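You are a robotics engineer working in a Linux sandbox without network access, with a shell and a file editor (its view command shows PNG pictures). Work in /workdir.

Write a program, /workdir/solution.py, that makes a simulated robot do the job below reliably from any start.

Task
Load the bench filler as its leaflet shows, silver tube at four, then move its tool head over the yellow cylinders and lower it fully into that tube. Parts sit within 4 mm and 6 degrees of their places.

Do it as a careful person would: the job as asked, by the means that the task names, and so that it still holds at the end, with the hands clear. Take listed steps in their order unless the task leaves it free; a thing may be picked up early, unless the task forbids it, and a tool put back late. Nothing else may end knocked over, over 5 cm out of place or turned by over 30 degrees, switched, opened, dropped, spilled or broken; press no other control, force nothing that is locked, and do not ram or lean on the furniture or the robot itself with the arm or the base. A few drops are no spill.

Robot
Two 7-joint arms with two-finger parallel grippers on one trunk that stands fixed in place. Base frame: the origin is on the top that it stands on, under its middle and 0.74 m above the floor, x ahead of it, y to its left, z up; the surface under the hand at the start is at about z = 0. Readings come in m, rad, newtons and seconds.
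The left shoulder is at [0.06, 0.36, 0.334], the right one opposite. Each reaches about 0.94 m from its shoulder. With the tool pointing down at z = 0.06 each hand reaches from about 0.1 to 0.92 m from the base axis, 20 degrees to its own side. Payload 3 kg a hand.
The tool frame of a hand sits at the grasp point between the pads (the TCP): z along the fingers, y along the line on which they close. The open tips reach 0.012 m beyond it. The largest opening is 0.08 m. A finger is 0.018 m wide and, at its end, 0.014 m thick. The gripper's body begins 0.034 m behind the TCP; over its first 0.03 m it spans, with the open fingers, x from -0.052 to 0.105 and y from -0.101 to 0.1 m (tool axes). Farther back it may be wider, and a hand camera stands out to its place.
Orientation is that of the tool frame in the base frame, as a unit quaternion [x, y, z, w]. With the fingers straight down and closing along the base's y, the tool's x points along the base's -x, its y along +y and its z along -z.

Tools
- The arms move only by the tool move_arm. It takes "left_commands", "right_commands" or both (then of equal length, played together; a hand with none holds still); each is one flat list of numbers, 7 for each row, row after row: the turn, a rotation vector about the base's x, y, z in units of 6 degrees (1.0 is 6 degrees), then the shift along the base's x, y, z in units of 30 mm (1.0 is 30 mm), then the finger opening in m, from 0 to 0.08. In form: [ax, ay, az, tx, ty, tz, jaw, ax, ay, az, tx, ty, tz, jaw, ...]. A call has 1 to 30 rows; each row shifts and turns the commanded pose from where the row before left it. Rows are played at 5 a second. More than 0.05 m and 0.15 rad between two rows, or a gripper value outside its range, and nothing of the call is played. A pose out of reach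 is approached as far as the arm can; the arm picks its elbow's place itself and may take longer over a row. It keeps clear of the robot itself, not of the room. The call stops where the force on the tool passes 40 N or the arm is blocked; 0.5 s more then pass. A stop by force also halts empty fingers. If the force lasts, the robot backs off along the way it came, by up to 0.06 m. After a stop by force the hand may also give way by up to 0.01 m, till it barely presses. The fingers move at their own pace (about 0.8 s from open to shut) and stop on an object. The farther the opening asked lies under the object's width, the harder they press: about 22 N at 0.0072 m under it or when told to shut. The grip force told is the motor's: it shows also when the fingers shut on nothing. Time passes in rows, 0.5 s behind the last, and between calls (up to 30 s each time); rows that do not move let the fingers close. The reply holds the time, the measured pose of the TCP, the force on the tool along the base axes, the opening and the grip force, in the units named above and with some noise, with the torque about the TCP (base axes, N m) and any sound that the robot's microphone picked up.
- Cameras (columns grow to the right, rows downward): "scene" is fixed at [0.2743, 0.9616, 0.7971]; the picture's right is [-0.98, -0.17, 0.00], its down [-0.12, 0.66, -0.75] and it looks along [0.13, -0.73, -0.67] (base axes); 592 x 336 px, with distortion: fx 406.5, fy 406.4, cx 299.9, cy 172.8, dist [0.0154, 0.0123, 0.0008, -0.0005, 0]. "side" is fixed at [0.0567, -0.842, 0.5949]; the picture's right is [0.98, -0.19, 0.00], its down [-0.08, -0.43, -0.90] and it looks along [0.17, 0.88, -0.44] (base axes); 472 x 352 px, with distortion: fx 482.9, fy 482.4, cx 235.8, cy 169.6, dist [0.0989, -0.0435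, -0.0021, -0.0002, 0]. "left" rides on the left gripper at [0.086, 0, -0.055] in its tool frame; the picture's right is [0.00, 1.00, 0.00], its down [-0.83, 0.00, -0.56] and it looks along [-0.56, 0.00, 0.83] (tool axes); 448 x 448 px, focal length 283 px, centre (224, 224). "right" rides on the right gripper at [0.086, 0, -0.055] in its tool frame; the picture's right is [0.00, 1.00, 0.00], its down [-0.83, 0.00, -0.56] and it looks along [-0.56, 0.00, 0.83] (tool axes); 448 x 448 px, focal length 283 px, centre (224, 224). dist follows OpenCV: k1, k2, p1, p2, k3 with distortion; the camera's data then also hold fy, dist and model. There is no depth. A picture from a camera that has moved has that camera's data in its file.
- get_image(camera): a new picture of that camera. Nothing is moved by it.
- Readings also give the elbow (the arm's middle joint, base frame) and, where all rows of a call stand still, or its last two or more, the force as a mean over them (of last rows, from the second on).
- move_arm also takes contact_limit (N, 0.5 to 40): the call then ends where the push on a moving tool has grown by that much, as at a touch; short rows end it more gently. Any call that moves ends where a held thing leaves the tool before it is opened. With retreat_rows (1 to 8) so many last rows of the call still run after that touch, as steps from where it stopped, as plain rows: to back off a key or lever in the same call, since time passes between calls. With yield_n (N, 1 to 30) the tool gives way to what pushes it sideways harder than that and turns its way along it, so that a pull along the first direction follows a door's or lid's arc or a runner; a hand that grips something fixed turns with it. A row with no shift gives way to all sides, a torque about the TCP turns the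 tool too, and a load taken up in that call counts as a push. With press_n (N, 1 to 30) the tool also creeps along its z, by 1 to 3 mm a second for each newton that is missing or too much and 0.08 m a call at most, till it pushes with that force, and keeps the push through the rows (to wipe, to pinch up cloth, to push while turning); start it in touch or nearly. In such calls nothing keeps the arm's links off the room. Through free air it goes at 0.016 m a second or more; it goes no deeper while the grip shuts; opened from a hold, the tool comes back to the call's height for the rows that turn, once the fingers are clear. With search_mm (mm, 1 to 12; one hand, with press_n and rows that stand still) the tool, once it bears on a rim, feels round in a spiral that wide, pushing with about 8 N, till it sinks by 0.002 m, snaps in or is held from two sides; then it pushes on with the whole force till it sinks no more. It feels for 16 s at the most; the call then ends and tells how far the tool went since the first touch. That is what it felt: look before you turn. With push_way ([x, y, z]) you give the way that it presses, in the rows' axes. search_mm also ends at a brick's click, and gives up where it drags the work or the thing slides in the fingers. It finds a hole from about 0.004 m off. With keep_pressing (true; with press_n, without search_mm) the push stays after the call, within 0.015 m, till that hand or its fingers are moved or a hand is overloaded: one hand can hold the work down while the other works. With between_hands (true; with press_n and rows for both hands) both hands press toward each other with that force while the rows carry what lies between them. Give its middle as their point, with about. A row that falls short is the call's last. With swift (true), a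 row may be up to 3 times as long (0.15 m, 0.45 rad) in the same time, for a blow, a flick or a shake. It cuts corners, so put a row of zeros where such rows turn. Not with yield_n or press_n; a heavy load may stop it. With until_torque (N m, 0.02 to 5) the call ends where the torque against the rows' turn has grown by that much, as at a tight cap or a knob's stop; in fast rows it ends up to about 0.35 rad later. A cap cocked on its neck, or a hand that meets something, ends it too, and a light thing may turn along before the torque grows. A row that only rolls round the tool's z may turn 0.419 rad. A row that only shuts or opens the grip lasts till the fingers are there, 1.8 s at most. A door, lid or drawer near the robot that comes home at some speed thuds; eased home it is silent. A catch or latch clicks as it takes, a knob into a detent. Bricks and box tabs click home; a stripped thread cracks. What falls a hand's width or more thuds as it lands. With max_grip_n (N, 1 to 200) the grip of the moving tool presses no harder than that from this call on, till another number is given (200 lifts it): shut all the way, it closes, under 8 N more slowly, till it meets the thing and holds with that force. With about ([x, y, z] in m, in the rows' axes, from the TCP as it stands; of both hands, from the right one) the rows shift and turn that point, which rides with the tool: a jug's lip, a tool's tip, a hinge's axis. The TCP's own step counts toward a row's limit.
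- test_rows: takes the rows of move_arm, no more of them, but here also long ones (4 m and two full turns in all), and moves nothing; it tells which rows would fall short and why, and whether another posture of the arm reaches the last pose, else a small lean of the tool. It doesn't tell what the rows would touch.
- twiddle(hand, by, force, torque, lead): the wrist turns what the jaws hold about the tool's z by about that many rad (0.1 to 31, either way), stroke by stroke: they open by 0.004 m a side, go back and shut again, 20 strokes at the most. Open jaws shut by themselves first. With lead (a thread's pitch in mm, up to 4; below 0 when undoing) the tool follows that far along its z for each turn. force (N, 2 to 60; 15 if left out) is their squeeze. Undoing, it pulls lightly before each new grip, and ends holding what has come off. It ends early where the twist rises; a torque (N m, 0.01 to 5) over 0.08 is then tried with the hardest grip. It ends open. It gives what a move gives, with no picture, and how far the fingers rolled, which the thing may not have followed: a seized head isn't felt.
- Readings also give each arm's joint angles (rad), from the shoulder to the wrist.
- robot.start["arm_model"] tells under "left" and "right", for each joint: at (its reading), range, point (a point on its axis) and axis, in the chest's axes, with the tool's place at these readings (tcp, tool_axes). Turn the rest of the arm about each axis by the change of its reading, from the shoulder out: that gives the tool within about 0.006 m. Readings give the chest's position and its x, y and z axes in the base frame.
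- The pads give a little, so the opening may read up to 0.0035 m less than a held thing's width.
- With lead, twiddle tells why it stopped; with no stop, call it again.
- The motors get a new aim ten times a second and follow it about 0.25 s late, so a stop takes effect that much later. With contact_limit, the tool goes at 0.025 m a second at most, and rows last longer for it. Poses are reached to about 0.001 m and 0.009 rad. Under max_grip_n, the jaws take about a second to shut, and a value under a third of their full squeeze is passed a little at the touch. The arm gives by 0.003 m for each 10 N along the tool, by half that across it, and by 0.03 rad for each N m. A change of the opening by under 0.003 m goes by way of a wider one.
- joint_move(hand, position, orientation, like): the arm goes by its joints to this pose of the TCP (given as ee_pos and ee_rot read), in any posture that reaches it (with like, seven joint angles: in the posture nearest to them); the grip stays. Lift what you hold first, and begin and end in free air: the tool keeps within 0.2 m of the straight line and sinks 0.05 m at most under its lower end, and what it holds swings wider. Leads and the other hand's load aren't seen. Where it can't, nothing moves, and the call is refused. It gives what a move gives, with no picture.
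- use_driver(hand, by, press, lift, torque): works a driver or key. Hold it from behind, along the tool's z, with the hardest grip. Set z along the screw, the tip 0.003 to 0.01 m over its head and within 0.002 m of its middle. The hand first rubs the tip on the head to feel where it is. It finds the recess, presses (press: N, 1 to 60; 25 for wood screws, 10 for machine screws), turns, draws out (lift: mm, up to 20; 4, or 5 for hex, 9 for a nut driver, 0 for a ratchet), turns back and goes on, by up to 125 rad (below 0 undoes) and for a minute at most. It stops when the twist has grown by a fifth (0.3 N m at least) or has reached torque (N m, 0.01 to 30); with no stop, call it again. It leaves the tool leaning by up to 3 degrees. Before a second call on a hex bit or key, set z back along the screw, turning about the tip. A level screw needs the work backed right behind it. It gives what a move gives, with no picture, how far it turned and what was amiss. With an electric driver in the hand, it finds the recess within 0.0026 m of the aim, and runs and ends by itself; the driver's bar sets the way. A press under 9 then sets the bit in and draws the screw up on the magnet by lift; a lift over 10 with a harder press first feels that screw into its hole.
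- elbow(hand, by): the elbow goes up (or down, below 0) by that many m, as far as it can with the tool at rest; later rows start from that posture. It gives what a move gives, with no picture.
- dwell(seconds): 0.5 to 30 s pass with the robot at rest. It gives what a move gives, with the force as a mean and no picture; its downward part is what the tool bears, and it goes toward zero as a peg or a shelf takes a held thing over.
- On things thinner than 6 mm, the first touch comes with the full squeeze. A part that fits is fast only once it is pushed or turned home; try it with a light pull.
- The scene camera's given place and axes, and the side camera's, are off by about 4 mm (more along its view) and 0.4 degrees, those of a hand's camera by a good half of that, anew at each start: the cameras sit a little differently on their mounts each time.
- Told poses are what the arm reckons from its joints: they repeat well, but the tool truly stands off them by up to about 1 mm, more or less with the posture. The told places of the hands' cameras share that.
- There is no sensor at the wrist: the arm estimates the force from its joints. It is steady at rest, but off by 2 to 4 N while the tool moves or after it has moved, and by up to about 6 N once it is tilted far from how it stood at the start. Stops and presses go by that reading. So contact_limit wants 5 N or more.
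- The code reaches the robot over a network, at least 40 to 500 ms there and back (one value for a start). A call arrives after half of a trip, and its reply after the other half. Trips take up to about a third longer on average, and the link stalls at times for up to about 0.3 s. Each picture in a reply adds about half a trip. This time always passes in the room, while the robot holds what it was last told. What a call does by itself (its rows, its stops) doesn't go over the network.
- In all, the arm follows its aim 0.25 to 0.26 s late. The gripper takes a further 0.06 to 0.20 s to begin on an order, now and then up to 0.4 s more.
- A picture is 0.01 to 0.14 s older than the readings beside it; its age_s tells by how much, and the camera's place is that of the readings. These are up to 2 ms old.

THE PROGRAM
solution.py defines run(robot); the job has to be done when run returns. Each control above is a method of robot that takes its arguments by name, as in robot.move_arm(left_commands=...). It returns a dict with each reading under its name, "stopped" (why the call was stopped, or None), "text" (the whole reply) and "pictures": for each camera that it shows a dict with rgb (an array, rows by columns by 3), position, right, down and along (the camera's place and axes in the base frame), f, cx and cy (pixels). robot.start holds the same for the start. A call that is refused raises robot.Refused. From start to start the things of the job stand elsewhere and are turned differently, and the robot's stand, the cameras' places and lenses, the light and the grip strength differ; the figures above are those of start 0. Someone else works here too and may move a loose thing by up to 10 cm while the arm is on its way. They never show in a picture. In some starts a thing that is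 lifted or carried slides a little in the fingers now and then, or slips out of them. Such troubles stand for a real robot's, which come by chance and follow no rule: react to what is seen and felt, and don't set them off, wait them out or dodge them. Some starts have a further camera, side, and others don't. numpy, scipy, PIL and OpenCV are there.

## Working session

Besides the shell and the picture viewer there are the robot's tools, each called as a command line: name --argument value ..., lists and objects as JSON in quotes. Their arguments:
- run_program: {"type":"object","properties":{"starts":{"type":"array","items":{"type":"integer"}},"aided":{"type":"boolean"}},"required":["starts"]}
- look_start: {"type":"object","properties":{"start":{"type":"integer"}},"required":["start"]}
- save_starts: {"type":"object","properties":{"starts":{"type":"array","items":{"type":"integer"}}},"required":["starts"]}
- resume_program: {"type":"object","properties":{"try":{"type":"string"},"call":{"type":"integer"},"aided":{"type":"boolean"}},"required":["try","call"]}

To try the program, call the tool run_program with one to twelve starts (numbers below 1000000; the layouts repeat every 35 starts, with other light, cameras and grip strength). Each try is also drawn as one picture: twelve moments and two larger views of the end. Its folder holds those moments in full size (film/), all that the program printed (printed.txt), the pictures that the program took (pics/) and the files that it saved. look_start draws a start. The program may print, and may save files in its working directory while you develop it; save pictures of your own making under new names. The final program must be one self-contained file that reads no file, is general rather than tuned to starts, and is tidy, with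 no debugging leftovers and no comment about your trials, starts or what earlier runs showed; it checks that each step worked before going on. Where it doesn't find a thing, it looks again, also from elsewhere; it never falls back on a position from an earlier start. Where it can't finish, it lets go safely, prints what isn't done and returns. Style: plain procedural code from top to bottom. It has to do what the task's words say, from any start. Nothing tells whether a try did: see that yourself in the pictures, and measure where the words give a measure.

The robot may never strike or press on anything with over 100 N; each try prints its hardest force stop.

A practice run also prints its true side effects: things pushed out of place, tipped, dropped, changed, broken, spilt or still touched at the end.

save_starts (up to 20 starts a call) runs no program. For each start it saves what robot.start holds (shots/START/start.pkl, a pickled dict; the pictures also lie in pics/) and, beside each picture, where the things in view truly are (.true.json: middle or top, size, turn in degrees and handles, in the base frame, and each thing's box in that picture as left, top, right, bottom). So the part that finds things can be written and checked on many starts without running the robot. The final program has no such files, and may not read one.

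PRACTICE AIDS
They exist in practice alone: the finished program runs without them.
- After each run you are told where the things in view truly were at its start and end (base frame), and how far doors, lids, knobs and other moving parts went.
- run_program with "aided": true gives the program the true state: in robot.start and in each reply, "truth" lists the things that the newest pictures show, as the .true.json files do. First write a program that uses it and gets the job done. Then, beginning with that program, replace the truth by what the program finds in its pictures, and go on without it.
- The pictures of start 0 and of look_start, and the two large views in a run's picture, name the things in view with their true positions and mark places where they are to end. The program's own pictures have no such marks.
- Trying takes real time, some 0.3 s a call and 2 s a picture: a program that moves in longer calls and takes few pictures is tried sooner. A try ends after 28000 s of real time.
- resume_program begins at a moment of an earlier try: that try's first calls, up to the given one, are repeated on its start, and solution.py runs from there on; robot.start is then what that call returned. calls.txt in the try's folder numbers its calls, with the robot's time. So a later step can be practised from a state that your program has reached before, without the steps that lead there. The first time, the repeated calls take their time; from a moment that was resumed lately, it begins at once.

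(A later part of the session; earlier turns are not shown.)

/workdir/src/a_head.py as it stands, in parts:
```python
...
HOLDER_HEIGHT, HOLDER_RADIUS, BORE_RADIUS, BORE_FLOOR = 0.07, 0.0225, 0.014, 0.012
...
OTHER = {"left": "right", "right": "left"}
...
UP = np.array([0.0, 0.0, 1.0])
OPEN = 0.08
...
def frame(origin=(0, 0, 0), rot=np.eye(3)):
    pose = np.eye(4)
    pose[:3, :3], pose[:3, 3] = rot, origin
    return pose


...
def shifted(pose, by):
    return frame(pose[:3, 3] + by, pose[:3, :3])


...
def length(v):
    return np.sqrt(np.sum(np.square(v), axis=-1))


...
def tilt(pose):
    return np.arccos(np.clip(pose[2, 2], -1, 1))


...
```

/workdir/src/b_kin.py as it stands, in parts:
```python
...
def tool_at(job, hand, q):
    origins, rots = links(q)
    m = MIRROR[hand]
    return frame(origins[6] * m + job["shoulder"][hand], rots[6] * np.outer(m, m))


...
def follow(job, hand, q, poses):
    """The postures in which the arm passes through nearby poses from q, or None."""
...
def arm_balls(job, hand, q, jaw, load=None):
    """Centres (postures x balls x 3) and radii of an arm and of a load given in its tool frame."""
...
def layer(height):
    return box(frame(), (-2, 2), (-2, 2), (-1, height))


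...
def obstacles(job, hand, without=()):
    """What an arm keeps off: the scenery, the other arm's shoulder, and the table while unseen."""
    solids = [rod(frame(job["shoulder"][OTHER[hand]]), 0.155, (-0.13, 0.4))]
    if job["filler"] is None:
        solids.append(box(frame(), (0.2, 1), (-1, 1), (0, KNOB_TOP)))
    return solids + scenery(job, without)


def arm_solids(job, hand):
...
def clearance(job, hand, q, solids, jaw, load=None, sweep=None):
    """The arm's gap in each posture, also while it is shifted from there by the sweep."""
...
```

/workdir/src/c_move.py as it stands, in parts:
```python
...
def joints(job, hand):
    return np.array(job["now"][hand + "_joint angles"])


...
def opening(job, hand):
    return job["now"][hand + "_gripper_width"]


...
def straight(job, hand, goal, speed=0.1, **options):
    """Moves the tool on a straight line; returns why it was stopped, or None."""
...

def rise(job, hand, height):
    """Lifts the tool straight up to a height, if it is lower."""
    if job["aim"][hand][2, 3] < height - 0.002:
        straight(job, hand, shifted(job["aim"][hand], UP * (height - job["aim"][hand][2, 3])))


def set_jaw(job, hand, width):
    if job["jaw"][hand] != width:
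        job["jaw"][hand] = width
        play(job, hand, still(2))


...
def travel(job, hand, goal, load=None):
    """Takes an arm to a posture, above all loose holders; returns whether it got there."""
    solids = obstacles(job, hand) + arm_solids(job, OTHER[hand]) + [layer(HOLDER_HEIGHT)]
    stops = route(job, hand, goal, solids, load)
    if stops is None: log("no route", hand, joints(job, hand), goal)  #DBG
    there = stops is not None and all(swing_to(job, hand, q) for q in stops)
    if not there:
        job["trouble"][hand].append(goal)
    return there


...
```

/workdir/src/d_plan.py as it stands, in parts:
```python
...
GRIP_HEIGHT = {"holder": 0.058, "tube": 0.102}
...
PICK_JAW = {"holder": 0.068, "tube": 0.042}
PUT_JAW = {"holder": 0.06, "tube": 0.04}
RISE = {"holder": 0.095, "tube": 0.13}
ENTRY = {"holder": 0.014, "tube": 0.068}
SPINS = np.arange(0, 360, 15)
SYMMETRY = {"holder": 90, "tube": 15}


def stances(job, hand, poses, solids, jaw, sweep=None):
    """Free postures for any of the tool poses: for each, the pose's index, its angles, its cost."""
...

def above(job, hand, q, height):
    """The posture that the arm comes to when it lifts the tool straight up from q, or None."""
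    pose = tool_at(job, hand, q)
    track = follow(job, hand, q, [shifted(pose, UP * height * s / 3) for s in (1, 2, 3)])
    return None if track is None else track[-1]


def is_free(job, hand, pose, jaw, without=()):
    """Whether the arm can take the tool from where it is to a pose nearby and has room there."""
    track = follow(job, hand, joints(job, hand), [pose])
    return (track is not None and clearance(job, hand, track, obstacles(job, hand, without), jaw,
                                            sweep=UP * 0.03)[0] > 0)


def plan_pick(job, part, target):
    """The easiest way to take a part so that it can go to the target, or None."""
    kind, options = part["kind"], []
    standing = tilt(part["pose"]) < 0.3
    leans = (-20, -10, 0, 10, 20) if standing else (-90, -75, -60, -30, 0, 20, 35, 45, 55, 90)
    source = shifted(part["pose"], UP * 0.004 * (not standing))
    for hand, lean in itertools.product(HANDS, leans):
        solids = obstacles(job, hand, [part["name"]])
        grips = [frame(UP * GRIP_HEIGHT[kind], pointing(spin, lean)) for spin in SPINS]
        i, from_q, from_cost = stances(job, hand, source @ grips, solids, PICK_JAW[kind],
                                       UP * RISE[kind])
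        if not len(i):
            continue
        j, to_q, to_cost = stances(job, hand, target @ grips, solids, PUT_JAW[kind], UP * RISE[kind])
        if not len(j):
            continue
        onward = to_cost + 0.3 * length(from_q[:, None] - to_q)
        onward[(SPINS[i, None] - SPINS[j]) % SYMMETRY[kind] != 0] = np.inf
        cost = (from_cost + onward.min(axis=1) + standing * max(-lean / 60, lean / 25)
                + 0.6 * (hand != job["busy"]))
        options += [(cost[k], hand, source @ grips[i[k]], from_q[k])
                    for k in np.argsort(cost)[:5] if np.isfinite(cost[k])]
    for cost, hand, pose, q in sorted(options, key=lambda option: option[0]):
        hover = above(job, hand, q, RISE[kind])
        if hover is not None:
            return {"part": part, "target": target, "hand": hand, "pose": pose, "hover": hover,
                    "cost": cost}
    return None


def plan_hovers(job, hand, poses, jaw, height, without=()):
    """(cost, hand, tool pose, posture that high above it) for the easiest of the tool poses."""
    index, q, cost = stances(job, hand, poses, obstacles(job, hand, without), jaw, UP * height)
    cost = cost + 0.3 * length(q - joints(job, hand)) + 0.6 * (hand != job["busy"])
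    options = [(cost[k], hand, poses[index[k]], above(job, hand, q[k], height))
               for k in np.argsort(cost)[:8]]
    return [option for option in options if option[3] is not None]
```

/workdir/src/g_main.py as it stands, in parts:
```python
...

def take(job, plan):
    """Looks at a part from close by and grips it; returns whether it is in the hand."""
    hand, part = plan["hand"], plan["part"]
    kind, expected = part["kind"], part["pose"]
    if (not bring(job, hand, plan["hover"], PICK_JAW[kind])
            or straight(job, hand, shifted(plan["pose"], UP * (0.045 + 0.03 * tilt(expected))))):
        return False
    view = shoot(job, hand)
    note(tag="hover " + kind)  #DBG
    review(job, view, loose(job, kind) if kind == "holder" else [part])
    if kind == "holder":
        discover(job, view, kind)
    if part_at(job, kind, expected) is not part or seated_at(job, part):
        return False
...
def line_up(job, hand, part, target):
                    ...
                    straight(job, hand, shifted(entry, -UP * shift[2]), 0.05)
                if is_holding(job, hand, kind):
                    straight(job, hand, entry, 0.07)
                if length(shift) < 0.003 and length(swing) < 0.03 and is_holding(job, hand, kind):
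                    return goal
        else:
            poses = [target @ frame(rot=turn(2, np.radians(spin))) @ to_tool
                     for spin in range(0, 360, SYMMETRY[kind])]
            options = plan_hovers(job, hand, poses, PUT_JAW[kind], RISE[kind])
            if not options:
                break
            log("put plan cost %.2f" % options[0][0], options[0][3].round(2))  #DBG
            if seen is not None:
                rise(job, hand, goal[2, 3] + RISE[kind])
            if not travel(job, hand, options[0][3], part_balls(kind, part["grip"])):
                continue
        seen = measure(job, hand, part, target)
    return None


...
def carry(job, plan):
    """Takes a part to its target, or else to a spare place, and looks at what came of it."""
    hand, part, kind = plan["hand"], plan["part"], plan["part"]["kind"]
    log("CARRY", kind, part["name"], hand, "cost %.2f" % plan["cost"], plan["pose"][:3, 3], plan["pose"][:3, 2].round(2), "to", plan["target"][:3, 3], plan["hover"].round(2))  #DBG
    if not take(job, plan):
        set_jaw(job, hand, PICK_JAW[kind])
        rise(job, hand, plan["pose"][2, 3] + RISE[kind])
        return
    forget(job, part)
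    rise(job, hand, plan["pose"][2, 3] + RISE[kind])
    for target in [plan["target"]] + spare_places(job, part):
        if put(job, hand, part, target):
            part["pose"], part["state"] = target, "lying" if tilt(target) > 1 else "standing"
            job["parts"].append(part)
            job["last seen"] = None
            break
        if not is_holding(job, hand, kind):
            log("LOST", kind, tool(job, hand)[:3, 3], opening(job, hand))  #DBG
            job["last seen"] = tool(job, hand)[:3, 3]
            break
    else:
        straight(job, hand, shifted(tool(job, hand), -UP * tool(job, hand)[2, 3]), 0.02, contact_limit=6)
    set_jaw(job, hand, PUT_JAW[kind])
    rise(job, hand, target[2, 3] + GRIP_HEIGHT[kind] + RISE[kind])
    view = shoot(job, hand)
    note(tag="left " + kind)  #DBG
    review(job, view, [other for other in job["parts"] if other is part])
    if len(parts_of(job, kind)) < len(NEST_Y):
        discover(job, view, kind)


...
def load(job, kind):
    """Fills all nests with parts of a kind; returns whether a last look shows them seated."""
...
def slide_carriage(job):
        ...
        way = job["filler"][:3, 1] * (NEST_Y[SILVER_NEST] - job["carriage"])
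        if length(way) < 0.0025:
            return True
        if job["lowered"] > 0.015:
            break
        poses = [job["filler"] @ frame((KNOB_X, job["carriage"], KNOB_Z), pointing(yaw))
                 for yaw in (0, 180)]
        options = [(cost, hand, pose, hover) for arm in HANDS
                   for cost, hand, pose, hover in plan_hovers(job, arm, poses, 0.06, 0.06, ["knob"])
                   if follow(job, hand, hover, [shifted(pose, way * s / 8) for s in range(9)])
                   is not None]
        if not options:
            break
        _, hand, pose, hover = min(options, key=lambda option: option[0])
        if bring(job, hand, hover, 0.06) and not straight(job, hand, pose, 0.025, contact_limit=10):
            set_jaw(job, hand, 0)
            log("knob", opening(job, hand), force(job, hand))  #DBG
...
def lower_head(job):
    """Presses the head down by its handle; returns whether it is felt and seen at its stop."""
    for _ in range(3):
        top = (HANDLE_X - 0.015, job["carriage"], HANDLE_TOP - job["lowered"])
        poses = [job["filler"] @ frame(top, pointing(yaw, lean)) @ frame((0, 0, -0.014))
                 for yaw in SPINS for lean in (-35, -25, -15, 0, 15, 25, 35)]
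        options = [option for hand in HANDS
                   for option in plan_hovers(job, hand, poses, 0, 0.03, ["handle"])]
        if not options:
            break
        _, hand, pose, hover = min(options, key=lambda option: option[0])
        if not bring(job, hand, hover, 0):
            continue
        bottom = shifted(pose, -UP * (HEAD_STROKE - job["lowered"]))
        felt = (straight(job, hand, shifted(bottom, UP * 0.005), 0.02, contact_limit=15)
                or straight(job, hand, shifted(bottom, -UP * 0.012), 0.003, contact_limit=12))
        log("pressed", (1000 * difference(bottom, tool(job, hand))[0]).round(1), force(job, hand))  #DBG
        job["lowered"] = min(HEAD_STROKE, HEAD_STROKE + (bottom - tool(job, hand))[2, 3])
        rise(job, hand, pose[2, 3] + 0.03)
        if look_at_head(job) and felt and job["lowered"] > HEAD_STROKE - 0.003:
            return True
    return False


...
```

run_program --starts '[3,0]' --aided true

```text
start 3: the program ran to its end; ended at 1035 s after 669 calls; force stops 0; side effects: none; picture: runs/014_start3/film.png
truly, at the start (base frame, m): small yellow cylinder middle [0.082, 0.204, 0.035], turned -112.0 degrees; short black tube middle [0.239, 0.67, 0.063], turned -90.0 degrees; small yellow cylinder middle [0.166, 0.02, 0.035], turned -126.0 degrees; short black tube middle [0.471, 0.67, 0.063], turned -90.0 degrees; small yellow cylinder middle [0.298, -0.018, 0.035], turned -108.0 degrees; short black tube middle [0.355, 0.67, 0.063], turned -90.0 degrees; small yellow cylinder middle [0.384, -0.098, 0.035], turned 4.0 degrees; short silver tube middle [0.297, 0.67, 0.063], turned -90.0 degrees; small yellow cylinder middle [0.429, 0.0, 0.035], turned -84.0 degrees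; short black tube middle [0.413, 0.67, 0.063], turned -90.0 degrees; filler tool head middle [0.361, 0.55, 0.249], slid to 0.0 (shut 0.0, open 0.04); filler carriage middle [0.415, 0.55, 0.182], slid to 0.0 (shut 0.0, open 0.407); filler leaflet middle [0.606, 0.164, 0.133], turned -88.0 degrees; hose chart middle [0.624, -0.44, 0.133], turned -90.0 degrees; yellow hose plug middle [0.375, -0.19, 0.008], turned -90.0 degrees; yellow hose plug middle [0.375, -0.27, 0.008], turned -90.0 degrees
truly, at the end (base frame, m): small yellow cylinder middle [0.082, 0.204, 0.035], turned -112.0 degrees; short black tube middle [0.239, 0.67, 0.063], turned -90.0 degrees; small yellow cylinder middle [0.231, 0.095, 0.035], turned -180.0 degrees; short black tube middle [0.471, 0.67, 0.063], turned -90.0 degrees; small yellow cylinder middle [0.341, -0.005, 0.035], turned -90.0 degrees; short black tube middle [0.355, 0.67, 0.063], turned -90.0 degrees; small yellow cylinder middle [0.384, -0.098, 0.035], turned 4.0 degrees; short silver tube middle [0.297, 0.67, 0.063], turned -90.0 degrees; small yellow cylinder middle [0.429, 0.0, 0.035], turned -84.0 degrees; short black tube middle [0.413, 0.67, 0.063], turned -90.0 degrees; filler tool head middle [0.361, 0.55, 0.249], slid to 0.0 (shut 0.0, open 0.04); filler carriage middle [0.415, 0.55, 0.182], slid to 0.0 (shut 0.0, open 0.407)
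truly, parts that move: filler tool head slides from 0 (shut) to 40 (open) mm: 0 at the start, 0 to 0 on the way, 0 at the end; filler carriage slides from 0 (shut) to 407 (open) mm: 0 at the start, 0 to 0 on the way, 0 at the end
Not done: setting the yellow holders into the nests; setting the tubes into the holders; sliding the head to four; lowering the head into the silver tube

start 0: the program ran to its end; ended at 375 s after 194 calls; force stops 0; side effects: none; picture: runs/014_start0/film.png
truly, at the start (base frame, m): small yellow cylinder middle [0.234, -0.029, 0.035], turned -133.0 degrees; short black tube middle [0.239, 0.52, 0.063], turned -90.0 degrees; small yellow cylinder middle [0.166, -0.184, 0.035], turned -36.0 degrees; short black tube middle [0.471, 0.52, 0.063], turned -90.0 degrees; small yellow cylinder middle [0.348, -0.165, 0.035], turned -67.0 degrees; short black tube middle [0.355, 0.52, 0.063], turned -90.0 degrees; small yellow cylinder middle [0.333, -0.257, 0.035], turned 77.0 degrees; short silver tube middle [0.297, 0.52, 0.063], turned -90.0 degrees; small yellow cylinder middle [0.432, -0.17, 0.035], turned -88.0 degrees; short black tube middle [0.413, 0.52, 0.063], turned -90.0 degrees; filler carriage middle [0.415, 0.4, 0.182], slid to 0.0 (shut 0.0, open 0.407); filler tool head middle [0.361, 0.4, 0.249], slid to 0.0 (shut 0.0, open 0.04); yellow hose plug middle [0.375, -0.34, 0.008], turned -90.0 degrees; yellow hose plug middle [0.375, -0.42, 0.008], turned -90.0 degrees; blue hose plug middle [0.375, -0.48, 0.008], turned -90.0 degrees; yellow air hose middle [0.27, -0.38, 0.003]
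truly, at the end (base frame, m): small yellow cylinder middle [0.223, 0.275, 0.026], turned 153.0 degrees; short black tube middle [0.239, 0.52, 0.063], turned -90.0 degrees; small yellow cylinder middle [0.36, 0.145, 0.051], turned -180.0 degrees; short black tube middle [0.471, 0.52, 0.063], turned -90.0 degrees; small yellow cylinder middle [0.359, 0.22, 0.051], turned 90.0 degrees; short black tube middle [0.355, 0.52, 0.063], turned -90.0 degrees; small yellow cylinder middle [0.36, 0.068, 0.051], turned 180.0 degrees; short silver tube middle [0.297, 0.52, 0.063], turned -90.0 degrees; small yellow cylinder middle [0.36, 0.297, 0.051], turned 90.0 degrees; short black tube middle [0.413, 0.52, 0.063], turned -90.0 degrees; filler tool head middle [0.361, 0.4, 0.249], slid to 0.0 (shut 0.0, open 0.04); filler carriage middle [0.415, 0.4, 0.182], slid to 0.0 (shut 0.0, open 0.407)
truly, parts that move: filler carriage slides from 0 (shut) to 407 (open) mm: 0 at the start, 0 to 0 on the way, 0 at the end; filler tool head slides from 0 (shut) to 40 (open) mm: 0 at the start, 0 to 0 on the way, 0 at the end
Not done: setting the yellow holders into the nests; setting the tubes into the holders; sliding the head to four; lowering the head into the silver tube
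```

```bash
cd /workdir && grep -v ' jm \| locate ' runs/014_start3/log.txt | cut -c1-230 | head -70
```

```text
[2 3 p-1] STEP finding the filler
[4 8 p-1] look left [0.33 0.25 0.  ] 0.55
[6 9 p0] filler contrast 1.58 share 0.96
[7 12 p0] look left [0.3165 0.2987 0.0163] 0.25
[9 13 p1] filler contrast 1.65 share 1.00
[10 16 p1] look left [0.3165 0.2987 0.0163] 0.42
[12 17 p2] filler contrast 1.64 share 1.00
[13 20 p2] look left [0.3165 0.2987 0.0163] 0.26
[15 21 p3] filler contrast 1.60 share 1.00
[18 28 p3] look left [0.3165 0.2987 0.0163] 0.27
[20 30 p4] filler contrast 1.59 share 1.00
[24 42 p4] look right [0.3165 0.2987 0.0163] 0.25
[26 43 p5] filler contrast 1.67 share 1.00
[26 43 p5] NO VIEW [0.3165 0.2987 0.0163] 0.42 [59.7706 44.7706] [-25]
[26 43 p5] NO VIEW [0.3165 0.2987 0.0163] 0.26 [89.7706 79.7706] (-25, -20)
[26 43 p5] NO VIEW [0.3165 0.2987 0.0163] 0.27 [179.7706 164.7706 149.7706] (-30, -25)
[26 43 p5] mounts [-1.1 -0.9 -0.7 -0.8 -0.9 -1. ] [-0.09 -0.27 -0.07  0.03 -0.09  0.03] rms 0.10 [ 0.3602  0.2951 -0.    ] -0.04
[26 43 p5] STEP setting the yellow holders into the nests
[27 47 p5] look right [0.28   0.0452 0.03  ] 0.42
[32 58 p6] look left [0.2401 0.2752 0.03  ] 0.42
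[34 59 p7] CARRY holder 0 left cost 4.63 [0.166  0.0207 0.058 ] [-0.34  0.04 -0.94] to [0.3603 0.4471 0.016 ] [ 1.39 -0.13 -0.22  2.74  0.41  0.75  0.73]
[39 71 p8]   adjust [-0.2 -0.7 -0. ] [-0.  -0.  -0.3]
[42 76 p8]   forget holder 0 [0.1658 0.02   0.035 ]
[43 78 p8] put plan cost 0.36 [ 0.8  -0.17  0.21  2.75  0.02  0.91 -0.06]
[46 82 p9]   held share 0.85 change [0.7 0.4 0.1] [-0.9 -0.6  0.6] true [0.23, 0.095, 0.13] err [0.5 1.1 0. ] tilt 1.3/0 yaw 0.6
[50 87 p10]   held share 0.87 change [-0.2  0.5  0.1] [ 0.4  0.2 -0.2] true [0.23, 0.095, 0.049] err [-0.6  0.4  0.2] tilt 0.5/1 yaw -0.1
[51 89 p10]   before [ 0.3 -0.  14.2] [-0.16 -0.21 -0.14]
[52 91 p10] TEXT move_arm stopped in row 4 (left hand): the force on the tool changed by as much as was asked; the commanded pose now lies on the row's line, as far along as the tool got ["stopped in row 4 (left hand): the force o
[52 91 p10]   down [0.5 0.1 0.3] [-1.1 -0.8  0.2]
[56 96 p11] CARRY holder 2 left cost 4.66 [ 0.2983 -0.0171  0.058 ] [-0.34 -0.07 -0.94] to [0.3603 0.4471 0.016 ] [0.78 0.09 0.14 2.46 0.43 0.8  0.79]
[61 105 p12]   adjust [ 0.4 -0.7 -0. ] [-0.  -0.   0.2]
[64 111 p12]   forget holder 2 [ 0.2987 -0.0178  0.035 ]
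[65 113 p12] put plan cost 0.35 [0.71 0.1  0.13 2.46 0.51 0.72 0.95]
[68 116 p13]   held share 0.82 change [-0.1  0.2  0.2] [ 0.5 -1.2  0.2] true [0.34, -0.005, 0.13] err [-0.9  0.   0.5] tilt 1.3/0 yaw 0.1
[72 121 p14]   held share 0.81 change [-0.4 -0.1  0. ] [-0.1  0.3 -0.1] true [0.34, -0.005, 0.049] err [-0.2 -0.  -0. ] tilt 0.2/1 yaw 0.1
[73 123 p14]   before [-0.1 -0.2 14. ] [0.12 0.2  0.1 ]
[74 125 p14] TEXT move_arm stopped in row 4 (left hand): the force on the tool changed by as much as was asked; the commanded pose now lies on the row's line, as far along as the tool got ["stopped in row 4 (left hand): the force 
[74 125 p14]   down [ 0.2 -0.8  0.4] [ 0.  -0.5  0.7]
[78 129 p15] CARRY holder 0 left cost 4.67 [0.2308 0.0945 0.058 ] [-0.3  -0.17 -0.94] to [0.3603 0.4471 0.016 ] [ 0.99 -0.29 -0.1   2.93  0.55  0.64  0.95]
[83 139 p16]   adjust [-0.   0.2 -0. ] [-0.  -0.  -0.2]
[86 145 p16]   forget holder 0 [0.2308 0.0947 0.035 ]
[89 149 p17]   held share 0.79 change [-0.1  0.1  0.3] [ 0.7 -1.3  0.3] true [0.231, 0.095, 0.13] err [-0.7 -0.1  0.1] tilt 1.4/0 yaw 0.1
[93 154 p18]   held share 0.81 change [-0.5 -0.3  0. ] [-0.3  0.6 -0.4] true [0.231, 0.095, 0.049] err [-0.6 -0.2  0.1] tilt 0.8/2 yaw -0.2
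[94 156 p18]   before [ 0.5 -0.3 13.8] [ 0.01  0.15 -0.23]
[95 158 p18] TEXT move_arm stopped in row 4 (left hand): the force on the tool changed by as much as was asked; the commanded pose now lies on the row's line, as far along as the tool got ["stopped in row 4 (left hand): the force 
[95 158 p18]   down [ 0.5 -0.6  0.4] [ 0.4 -0.9  0.7]
[99 163 p19] CARRY holder 0 left cost 4.67 [0.2315 0.096  0.058 ] [-0.3  -0.17 -0.94] to [0.3603 0.4471 0.016 ] [ 0.94 -0.29 -0.04  2.92  0.57  0.65  0.93]
[104 172 p20]   adjust [ 0. -0. -0.] [-0. -0.  0.]
[107 178 p20]   forget holder 0 [0.2315 0.0959 0.035 ]
[110 181 p21]   held share 0.77 change [-0.1  0.3  0.2] [ 0.7 -1.3  0.2] true [0.231, 0.097, 0.13] err [-0.1 -0.6  0.1] tilt 1.6/0 yaw -0.2
[114 187 p22]   held share 0.82 change [-0.5 -0.3  0.1] [-0.3  0.6 -0.1] true [0.23, 0.096, 0.049] err [-0.5 -0.5 -0.2] tilt 0.7/1 yaw -0.4
[115 188 p22]   before [-0.5  0.4 13.6] [-0.03  0.05  0.18]
[116 190 p22] TEXT move_arm stopped in row 4 (left hand): the force on the tool changed by as much as was asked; the commanded pose now lies on the row's line, as far along as the tool got ["stopped in row 4 (left hand): the force
[116 190 p22]   down [ 0.8 -0.1  0.7] [-0.4 -0.9  0.7]
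[120 195 p23] CARRY holder 0 left cost 4.67 [0.2318 0.096  0.058 ] [-0.3  -0.17 -0.94] to [0.3603 0.4471 0.016 ] [ 0.96 -0.29 -0.07  2.93  0.56  0.64  0.94]
[125 204 p24]   adjust [-0.1 -0.2 -0. ] [-0.  -0.  -0.1]
[128 210 p24]   forget holder 0 [0.2317 0.0957 0.035 ]
[131 213 p25]   held share 0.79 change [-0.2  0.   0.1] [ 0.6 -1.2  0.4] true [0.231, 0.096, 0.13] err [-0.1  0.6  0.5] tilt 1.4/0 yaw 0.3
[135 218 p26]   held share 0.80 change [-0.4 -0.2  0.1] [-0.3  0.5 -0.3] true [0.231, 0.095, 0.049] err [-1.3  0.2 -0.3] tilt 0.3/1 yaw -0.5
[136 220 p26]   before [-0.3  0.  13.3] [-0.16  0.33  0.01]
[137 222 p26] TEXT move_arm stopped in row 4 (left hand): the force on the tool changed by as much as was asked; the commanded pose now lies on the row's line, as far along as the tool got ["stopped in row 4 (left hand): the force
[137 222 p26]   down [-0.  -0.6  0.4] [ 0.2 -0.5 -0.8]
[141 227 p27] CARRY holder 0 left cost 4.67 [0.231  0.0956 0.058 ] [-0.3  -0.17 -0.94] to [0.3603 0.4471 0.016 ] [ 0.96 -0.29 -0.07  2.93  0.56  0.64  0.94]
[146 236 p28]   adjust [-0.2 -0.4 -0. ] [-0.  -0.  -0.2]
[149 242 p28]   forget holder 0 [0.2307 0.0953 0.035 ]
[152 246 p29]   held share 0.78 change [0.1 0.3 0.1] [ 0.6 -1.3  0.3] true [0.231, 0.096, 0.129] err [-0.9 -0.2  0.4] tilt 1.4/0 yaw 0.2
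[156 251 p30]   held share 0.84 change [-0.6 -0.3  0.1] [-0.3  0.7 -0.4] true [0.231, 0.095, 0.049] err [-0.9 -0.3  0.1] tilt 0.8/2 yaw 0.3
[157 253 p30]   before [ 0.  -0.5 13.9] [-0.    0.19 -0.14]
[158 255 p30] TEXT move_arm stopped in row 4 (left hand): the force on the tool changed by as much as was asked; the commanded pose now lies on the row's line, as far along as the tool got ["stopped in row 4 (left hand): the force
[158 255 p30]   down [0.4 0.2 0.6] [ 0.7 -1.1 -0.3]
```

```bash
cd /workdir && grep -v ' jm \|filler contrast' runs/014_start0/log.txt | cut -c1-230 | sed -n '10,100p'
```

```text
[31 58 p7] look right [0.3148 0.1418 0.0163] 0.27
[33 60 p8] mounts [3.1 0.6 2.5 0.3 1.5 4.3] [ 0.15  0.05  0.03 -0.    0.05  0.02] rms 0.26 [ 0.3599  0.1449 -0.0002] 0.07
[33 60 p8] STEP setting the yellow holders into the nests
[34 64 p8] look right [ 0.2802 -0.1052  0.0298] 0.42
[36 65 p9]   locate holder [ 0.3306 -0.2532  0.035 ] {'standing': 0.86} standing true [0.333, -0.257, 0.035] err [-0.4 -0.2 -0. ] tilt 0.0/0 yaw 1.0
[36 65 p9]   locate holder [ 0.1697 -0.1825  0.035 ] {'standing': 0.83} standing true [0.166, -0.184, 0.035] err [ 0.3 -0.  -0. ] tilt 0.0/0 yaw -0.3
[36 65 p9]   locate holder [ 0.3489 -0.1663  0.035 ] {'standing': 0.82} standing true [0.348, -0.165, 0.035] err [-0.1 -0.5 -0. ] tilt 0.0/0 yaw 0.0
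[36 65 p9]   locate holder [ 0.4231 -0.1674  0.035 ] {'standing': 0.81} standing true [0.432, -0.17, 0.035] err [ 0.2 -0.3 -0. ] tilt 0.0/0 yaw -0.2
[36 65 p9]   locate holder [ 0.2329 -0.0283  0.035 ] {'standing': 0.79} standing true [0.234, -0.029, 0.035] err [-0.3  0.3 -0. ] tilt 0.0/0 yaw 0.3
[36 65 p9] CARRY holder 4 right cost 3.35 [ 0.2337 -0.0287  0.058 ] [-0.08 -0.33 -0.94] to [0.3597 0.2969 0.0158] [ 1.43 -0.01 -0.31  2.57 -0.1   0.93 -0.16]
[41 76 p10]   locate holder [ 0.2337 -0.0287  0.035 ] {'standing': 0.91} standing true [0.234, -0.029, 0.035] err [ 0.   0.2 -0. ] tilt 0.0/0 yaw 0.3
[41 76 p10]   adjust [ 0.3 -0.  -0. ] [ 0. -0.  0.]
[44 82 p10]   forget holder 4 [ 0.234  -0.0288  0.035 ]
[45 84 p10] put plan cost 3.00 [ 1.32  0.61 -0.17  1.73 -0.22  0.54 -2.3 ]
[46 89 p10] TEXT joint_move stopped (right hand): the held thing left the tool; the commanded pose is now the measured one ['stopped (right hand): the held thing left the tool; the commanded pose is now the measured one']
[46 89 p10] LOST holder [0.3597 0.2966 0.1682] 0.0
[49 93 p11]   locate holder [0.2464 0.2672 0.035 ] {'standing': 0.06, 'lying': 0.79} lying true [0.223, 0.275, 0.026] err [-0.5 -0.1 -1. ] tilt 95.1/95 yaw 0.0
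[49 93 p11] CARRY holder 3 right cost 3.67 [ 0.4322 -0.1703  0.058 ] [-0.29 -0.18 -0.94] to [0.3597 0.2969 0.0158] [ 0.44  0.1   0.04  2.42 -0.04  0.98 -0.05]
[55 107 p12]   locate holder [ 0.3479 -0.1655  0.035 ] {'standing': 0.92} standing true [0.348, -0.165, 0.035] err [ 0.1 -0.3 -0. ] tilt 0.0/0 yaw -0.2
[55 107 p12]   locate holder [ 0.4322 -0.1703  0.035 ] {'standing': 0.92} standing true [0.432, -0.17, 0.035] err [-0.2 -0.4 -0. ] tilt 0.0/0 yaw -0.4
[55 107 p12]   adjust [-0.4 -0.1 -0. ] [-0.  -0.  -0.2]
[58 114 p12]   forget holder 3 [ 0.4318 -0.1704  0.035 ]
[59 116 p12] put plan cost 3.12 [ 0.8   0.65  0.42  1.69 -0.75  0.67 -2.01]
[64 124 p13]   held share 0.90 change [ 1.6  0.6 -0.4] [-0.   0.5  3.8] true [0.361, 0.297, 0.146] err [ 0.7  0.4 -0.8] tilt 0.6/0 yaw 0.7
[64 124 p13]   target share 0.93 [ 0.4  0.5 -0. ] [0.3601 0.2975 0.0157]
[68 130 p14]   held share 0.88 change [0.1 0.4 0. ] [ 0.4 -0.1 -0.2] true [0.359, 0.297, 0.065] err [ 1.2  0.3 -0.3] tilt 0.8/1 yaw -0.2
[68 130 p14]   target share 1.00 [ 0.5  0.4 -0. ] [0.3602 0.2974 0.0157]
[69 132 p14]   before [ 0.  -0.3 13.6] [ 0.11 -0.03 -0.22]
[70 134 p14] TEXT move_arm stopped in row 4 (right hand): the force on the tool changed by as much as was asked; the commanded pose now lies on the row's line, as far along as the tool got ["stopped in row 4 (right hand): the forc
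[70 134 p14]   down [0.5 0.  0.2] [-0.7 -3.4  0.4]
[74 140 p15]   locate holder [0.3597 0.2969 0.0508] {'seated': 0.97} seated true [0.36, 0.297, 0.051] err [-0.   0.2 -0.2] tilt 0.0/0 yaw -0.0
[74 140 p15] CARRY holder 2 right cost 1.45 [ 0.3481 -0.1653  0.058 ] [-0.21 -0.27 -0.94] to [0.3598 0.2209 0.0158] [ 0.65 -0.08 -0.02  2.66 -0.13  0.91 -0.2 ]
[80 152 p16]   locate holder [ 0.3326 -0.2572  0.035 ] {'standing': 0.92} standing true [0.333, -0.257, 0.035] err [-0.1  0.7 -0. ] tilt 0.0/0 yaw -0.3
[80 152 p16]   locate holder [ 0.3481 -0.1653  0.035 ] {'standing': 0, 'lying': 0, 'free': 0}
[80 152 p16]   forget holder 2 [ 0.3481 -0.1653  0.035 ]
[80 152 p16]   locate holder [ 0.3915 -0.1952  0.035 ] {'standing': 0.26, 'lying': 0.13, 'free': 0.42}
[83 159 p16] look right [ 0.3481 -0.1653  0.03  ] 0.33
[85 161 p17]   locate holder [ 0.3329 -0.2563  0.035 ] {'standing': 0.91} standing true [0.333, -0.257, 0.035] err [-0.5  0.2 -0. ] tilt 0.0/0 yaw -0.3
[85 161 p17]   locate holder [ 0.1663 -0.184   0.035 ] {'standing': 0.92} standing true [0.166, -0.184, 0.035] err [ 0.4 -0.2  0. ] tilt 0.0/0 yaw 0.4
[85 161 p17]   locate holder [ 0.4039 -0.1926  0.035 ] {'standing': 0.92} standing true [0.408, -0.189, 0.035] err [-0.6 -0.5  0. ] tilt 0.0/0 yaw -0.1
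[85 161 p17] CARRY holder 6 right cost 1.41 [ 0.4074 -0.1895  0.058 ] [-0.2  -0.28 -0.94] to [0.3598 0.2209 0.0158] [ 0.42  0.01  0.09  2.54 -0.18  0.92 -0.3 ]
[90 170 p18]   locate holder [ 0.3325 -0.2568  0.035 ] {'standing': 0.91} standing true [0.333, -0.257, 0.035] err [ 0.2  0.4 -0. ] tilt 0.0/0 yaw -0.1
[90 170 p18]   locate holder [ 0.4074 -0.1895  0.035 ] {'standing': 0.9} standing true [0.408, -0.189, 0.035] err [ 0.5 -0.3 -0. ] tilt 0.0/0 yaw -0.5
[90 170 p18]   adjust [ 1.1  0.1 -0. ] [ 0.  -0.  -0.3]
[93 177 p18]   forget holder 6 [ 0.4085 -0.1893  0.035 ]
[94 179 p18] put plan cost 1.07 [ 0.48  0.54  0.66  1.97 -0.93  0.62 -1.89]
[98 187 p19]   held share 0.99 change [ 1.6  1.3 -0.3] [0.1 0.7 4.5] true [0.361, 0.221, 0.146] err [ 1.1  0.3 -0.4] tilt 0.5/0 yaw 0.4
[98 187 p19]   target share 0.94 [ 0.2  0.2 -0. ] [0.36   0.2211 0.0158]
[102 193 p20]   held share 1.00 change [0.4 0.1 0.1] [ 0.1 -0.3  0.1] true [0.359, 0.221, 0.065] err [ 1.3 -0.2 -0.1] tilt 0.4/1 yaw 0.1
[102 193 p20]   target share 0.98 [ 0.4  0.1 -0. ] [0.3602 0.221  0.0157]
[103 196 p20]   before [-0.2 -0.1 13.7] [-0.2   0.2   0.02]
[104 198 p20] TEXT move_arm stopped in row 4 (right hand): the force on the tool changed by as much as was asked; the commanded pose now lies on the row's line, as far along as the tool got ["stopped in row 4 (right hand): the for
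[104 198 p20]   down [ 0.1 -0.2  0.1] [-1.1 -2.4 -1.4]
[108 203 p21]   locate holder [0.3598 0.2209 0.0508] {'seated': 0.97} seated true [0.359, 0.22, 0.051] err [ 0.5  0.7 -0.2] tilt 0.0/0 yaw 0.0
[108 203 p21] CARRY holder 1 left cost 2.75 [ 0.1664 -0.1842  0.058 ] [-0.03 -0.34 -0.94] to [0.3599 0.1449 0.0158] [ 0.76  0.28  0.57  2.43 -0.16  0.15 -0.23]
[116 221 p22]   locate holder [ 0.1664 -0.1842  0.035 ] {'standing': 0.89} standing true [0.166, -0.184, 0.035] err [ 0.3 -0.7 -0. ] tilt 0.0/0 yaw 0.5
[116 221 p22]   adjust [-0.2 -0.6 -0. ] [-0.  -0.   0.1]
[119 228 p22]   forget holder 1 [ 0.1663 -0.1847  0.035 ]
[120 230 p22] put plan cost 1.26 [ 2.81  0.55 -1.88  2.88  0.43  0.42  1.02]
[121 234 p22] TEXT joint_move stopped (left hand): the held thing left the tool; the commanded pose is now the measured one ['heard: thud', 'stopped (left hand): the held thing left the tool; the commanded pose is now the measured
[121 234 p22] LOST holder [ 0.3365 -0.0674  0.1998] 0.0
[126 243 p23] look left [ 0.3365 -0.0674  0.03  ] 0.33
[128 244 p24]   locate holder [ 0.3332 -0.2566  0.035 ] {'standing': 0.86} standing true [0.333, -0.257, 0.035] err [-0.4  0.1 -0. ] tilt 0.0/0 yaw -0.6
[128 244 p24]   locate holder [ 0.2762 -0.0507  0.035 ] {'standing': 0.35, 'lying': 0.15, 'free': 0.38}
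[129 248 p24] look left [0.3599 0.1449 0.0508] 0.32
[131 249 p25]   locate holder [ 0.2761 -0.0483  0.035 ] {'standing': 0.07, 'lying': 0.38, 'free': 0.4}
[132 253 p25] look left [ 0.2802 -0.1052  0.0298] 0.42
[134 254 p26]   locate holder [ 0.3326 -0.2569  0.035 ] {'standing': 0.87} standing true [0.333, -0.257, 0.035] err [-0.7 -0.3 -0. ] tilt 0.0/0 yaw 0.5
[134 254 p26]   locate holder [ 0.2731 -0.0644  0.035 ] {'standing': 0.5, 'lying': 0.24, 'free': 0.72} free true [0.273, -0.065, 0.042] err [ 0.   0.7 -5.1] tilt 17.3/17 yaw 0.2
[134 254 p26] CARRY holder 7 left cost 1.28 [ 0.2684 -0.0694  0.0629] [ 0.13 -0.12 -0.99] to [0.3599 0.1449 0.0158] [ 1.26  0.06 -0.15  2.58 -0.16  0.35 -0.54]
[139 265 p27]   locate holder [ 0.273  -0.0643  0.0369] {'standing': 0.25, 'lying': 0.07, 'free': 0.76} free true [0.273, -0.065, 0.042] err [ 0.4 -0.5 -0.9] tilt 17.5/17 yaw 0.4
[139 265 p27]   adjust [ 0.4 -1.3  4.2] [0.2 0.  0.3]
[142 272 p27]   forget holder 7 [ 0.2734 -0.0655  0.0411]
[143 274 p27] put plan cost 1.37 [ 2.82  0.57 -1.89  2.88  0.45  0.45  1.01]
[149 287 p28]   held share 0.76 change [ 0.6  0.6 -0.1] [ 0.2 -1.1 -0.4] true [0.36, 0.146, 0.147] err [-0.  -0.6 -1.6] tilt 1.0/1 yaw -0.6
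[149 287 p28]   target share 0.88 [-0.1 -0.5 -0. ] [0.3598 0.1444 0.0158]
[153 293 p29]   held share 0.79 change [-0.5 -0.1  0.1] [0.1 0.4 0.1] true [0.359, 0.145, 0.066] err [ 0.3 -1.  -0.7] tilt 0.4/0 yaw 0.2
[153 293 p29]   target share 0.96 [ 0.4 -0.5 -0. ] [0.3603 0.1444 0.0157]
[154 295 p29]   before [ 0.3 -0.4 14.3] [ 0.06 -0.21 -0.01]
[155 298 p29] TEXT move_arm stopped in row 4 (left hand): the force on the tool changed by as much as was asked; the commanded pose now lies on the row's line, as far along as the tool got ["stopped in row 4 (left hand): the force
[155 298 p29]   down [ 0.1 -0.7 -0.7] [0.4 1.6 2.1]
[159 303 p30]   locate holder [0.3599 0.1449 0.0508] {'seated': 0.75, 'standing': 0.88} standing true [0.36, 0.145, 0.051] err [-0.3 -1.2 -0.2] tilt 0.0/0 yaw 0.2
[159 303 p30] CARRY holder 0 left cost 1.48 [ 0.3323 -0.2573  0.058 ] [ 0.1  -0.33 -0.94] to [0.36   0.0689 0.0158] [ 0.75  0.54  0.39  1.98 -0.39  0.34 -3.  ]
[166 319 p31]   locate holder [ 0.3323 -0.2573  0.035 ] {'standing': 0.86} standing true [0.333, -0.257, 0.035] err [ 0.  -0.8 -0. ] tilt 0.0/0 yaw -0.4
[166 319 p31]   adjust [ 0.7 -0.5 -0. ] [ 0.  -0.  -0.9]
[169 325 p31]   forget holder 0 [ 0.333  -0.2578  0.035 ]
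[170 328 p31] put plan cost 1.09 [ 0.91 -0.09 -0.08  2.67 -0.66  0.58 -1.23]
[174 334 p32]   held share 0.95 change [-0.2  0.6  0. ] [-0.3  1.7 -3.4] true [0.361, 0.07, 0.146] err [-0.1 -0.  -0.1] tilt 1.9/0 yaw 0.7
[174 334 p32]   target share 0.98 [ 0.4 -0.6 -0. ] [0.3604 0.0683 0.0158]
[178 340 p33]   held share 1.00 change [1.7 0.4 0.3] [ 0.4 -1.6 -0.2] true [0.36, 0.069, 0.065] err [ 0.7 -0.4  0.4] tilt 1.6/2 yaw -0.3
[178 340 p33]   target share 0.97 [ 0.4 -0.5  0. ] [0.3604 0.0684 0.0158]
```

```bash
cd /workdir && cat tab2.py | head -20; python - <<'E'
s=open('src/c_move.py').read()
a=s.index('def rise('); b=s.index('def set_jaw(')
s=s[:a]+'''def above(job, hand, q, jaw, least, most):
    """The posture straight above q, as far between two heights as there is room, or None."""
    pose, solids = tool_at(job, hand, q), obstacles(job, hand)
    track = follow(job, hand, q, [shifted(pose, UP * least * s) for s in (0.5, 1)])
    if track is None:
        return None
    wanted = min(clearance(job, hand, track[-1], solids, jaw)[0], 0.015) - 0.001
    for height in np.linspace(least, most, int((most - least) / 0.02) + 2)[1:]:
        higher = follow(job, hand, track[-1], [shifted(pose, UP * height)])
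        if higher is None or clearance(job, hand, higher, solids, jaw)[0] < wanted:
            break
        track = higher
    return track[-1]


def rise(job, hand, least, most=0.0):
    """Lifts the tool straight up to a least height, and on to another as far as there is room."""
    aim = job["aim"][hand]
    least, most = np.maximum([least, max(least, most)], aim[2, 3]) - aim[2, 3]
    q = above(job, hand, joints(job, hand), opening(job, hand), least, most)
    if q is not None:
        least = (tool_at(job, hand, q) - tool_at(job, hand, joints(job, hand)))[2, 3]
    if least > 0.002:
        straight(job, hand, shifted(aim, UP * least))


'''+s[b:]
s=s.replace('''    """Takes an arm to a posture, above all loose holders; returns whether it got there."""
    solids = obstacles(job, hand) + arm_solids(job, OTHER[hand]) + [layer(HOLDER_HEIGHT)]
''','''    """Takes an arm to a posture, over any loose holder if it can; returns whether it got there."""
    centres, radii = arm_balls(job, hand, np.array([joints(job, hand), goal]), OPEN, load)
    floor = layer(min(HOLDER_HEIGHT, np.min(centres[..., 2] - radii) - 0.025))
    solids = obstacles(job, hand) + arm_solids(job, OTHER[hand]) + [floor]
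''')
open('src/c_move.py','w').write(s)

s=open('src/d_plan.py').read()
s=s.replace('''RISE = {"holder": 0.095, "tube": 0.13}
ENTRY = {"holder": 0.014, "tube": 0.068}
''','''ENTRY = {"holder": 0.014, "tube": 0.068}
LEAST_RISE = {"holder": 0.04, "tube": 0.07}
RISE = {"holder": 0.095, "tube": 0.13}
''')
a=s.index('def above('); b=s.index('def is_free(')
s=s[:a]+s[b:]
s=s.replace('''PICK_JAW[kind],
                                       UP * RISE[kind])''','''PICK_JAW[kind], sweep)''').replace('PUT_JAW[kind], UP * RISE[kind])','PUT_JAW[kind], sweep)')
s=s.replace('''    kind, options = part["kind"], []
    standing''','''    kind, options = part["kind"], []
    sweep = UP * LEAST_RISE[kind]
    standing''')
s=s.replace('above(job, hand, q, RISE[kind])','above(job, hand, q, PICK_JAW[kind], LEAST_RISE[kind], RISE[kind])')
a=s.index('def plan_hovers(')
s=s[:a]+'''def plan_hovers(job, hand, poses, jaw, least, most, without=()):
    """(cost, hand, tool pose, posture above it) for the easiest of the tool poses."""
    index, q, cost = stances(job, hand, poses, obstacles(job, hand, without), jaw, UP * least)
    cost = cost + 0.3 * length(q - joints(job, hand)) + 0.6 * (hand != job["busy"])
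    options = [(cost[k], hand, poses[index[k]], above(job, hand, q[k], jaw, least, most))
               for k in np.argsort(cost)[:8]]
    return [option for option in options if option[3] is not None]


'''
open('src/d_plan.py','w').write(s)

s=open('src/g_main.py').read()
s=s.replace('plan_hovers(job, hand, poses, PUT_JAW[kind], RISE[kind])','plan_hovers(job, hand, poses, PUT_JAW[kind], LEAST_RISE[kind], RISE[kind])')
s=s.replace('rise(job, hand, goal[2, 3] + RISE[kind])','withdraw(job, hand, kind, goal)')
s=s.replace('rise(job, hand, plan["pose"][2, 3] + RISE[kind])','withdraw(job, hand, kind, plan["pose"])')
s=s.replace('rise(job, hand, target[2, 3] + GRIP_HEIGHT[kind] + RISE[kind])','withdraw(job, hand, kind, target @ frame(UP * GRIP_HEIGHT[kind]))')
s=s.replace('def take(job, plan):','''def withdraw(job, hand, kind, pose):
    rise(job, hand, pose[2, 3] + LEAST_RISE[kind], pose[2, 3] + RISE[kind])


def take(job, plan):''')
s=s.replace('shifted(plan["pose"], UP * (0.045 + 0.03 * tilt(expected)))','shifted(plan["pose"], UP * LEAST_RISE[kind])')
s=s.replace('plan_hovers(job, arm, poses, 0.06, 0.06, ["knob"])','plan_hovers(job, arm, poses, 0.06, 0.05, 0.05, ["knob"])')
s=s.replace('plan_hovers(job, hand, poses, 0, 0.03, ["handle"])','plan_hovers(job, hand, poses, 0, 0.03, 0.03, ["handle"])')
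open('src/g_main.py','w').write(s)
E
python - <<'E'
import pickle,numpy as np
d=pickle.load(open('/workdir/shots/0/start.pkl','rb')); print(np.array(d['arm_model']['left']['range']).T)
E
```

```text
import json,glob,pickle,sys,numpy as np
def truth(s):
    T={}
    for f in glob.glob(f'shots/{s}/pics/*.true.json'):
        for t in json.load(open(f))['things']:
            T[(t['name'],tuple(t['centre']))]=t
    return list(T.values())
if __name__=='__main__':
  allY=[]
  for s in range(35):
    T=truth(s)
    d=pickle.load(open(f'shots/{s}/start.pkl','rb'))
    Y=np.array([t['centre'][:2] for t in T if 'yellow cyl' in t['name']])
    tb=sorted([(t['centre'][:2],t['name'].split()[1][0]) for t in T if 'tube' in t['name']])
    ry=tb[0][0][1]
    D=np.linalg.norm(Y[:,None]-Y[None],axis=2)+np.eye(5)
    allY.append(Y)
    print(s,'L',np.round(d['left_ee_pos'],2),'R',np.round(d['right_ee_pos'],2),tb[0][0],''.join(t[1] for t in tb),'Yx',Y[:,0].min(),Y[:,0].max(),'Yy',Y[:,1].min(),Y[:,1].max(),'mind %.3f'%D.min(),[t['centre'][:2] for t in T if 'leaf' in t['name']], np.round(d['left_ee_rot'],1))
[[-2.86234 -1.72788 -2.86234  0.10472 -2.86234 -0.57596 -3.64774]
 [ 2.86234  1.72788  2.86234  3.03687  2.86234  3.12414  2.07694]]
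```

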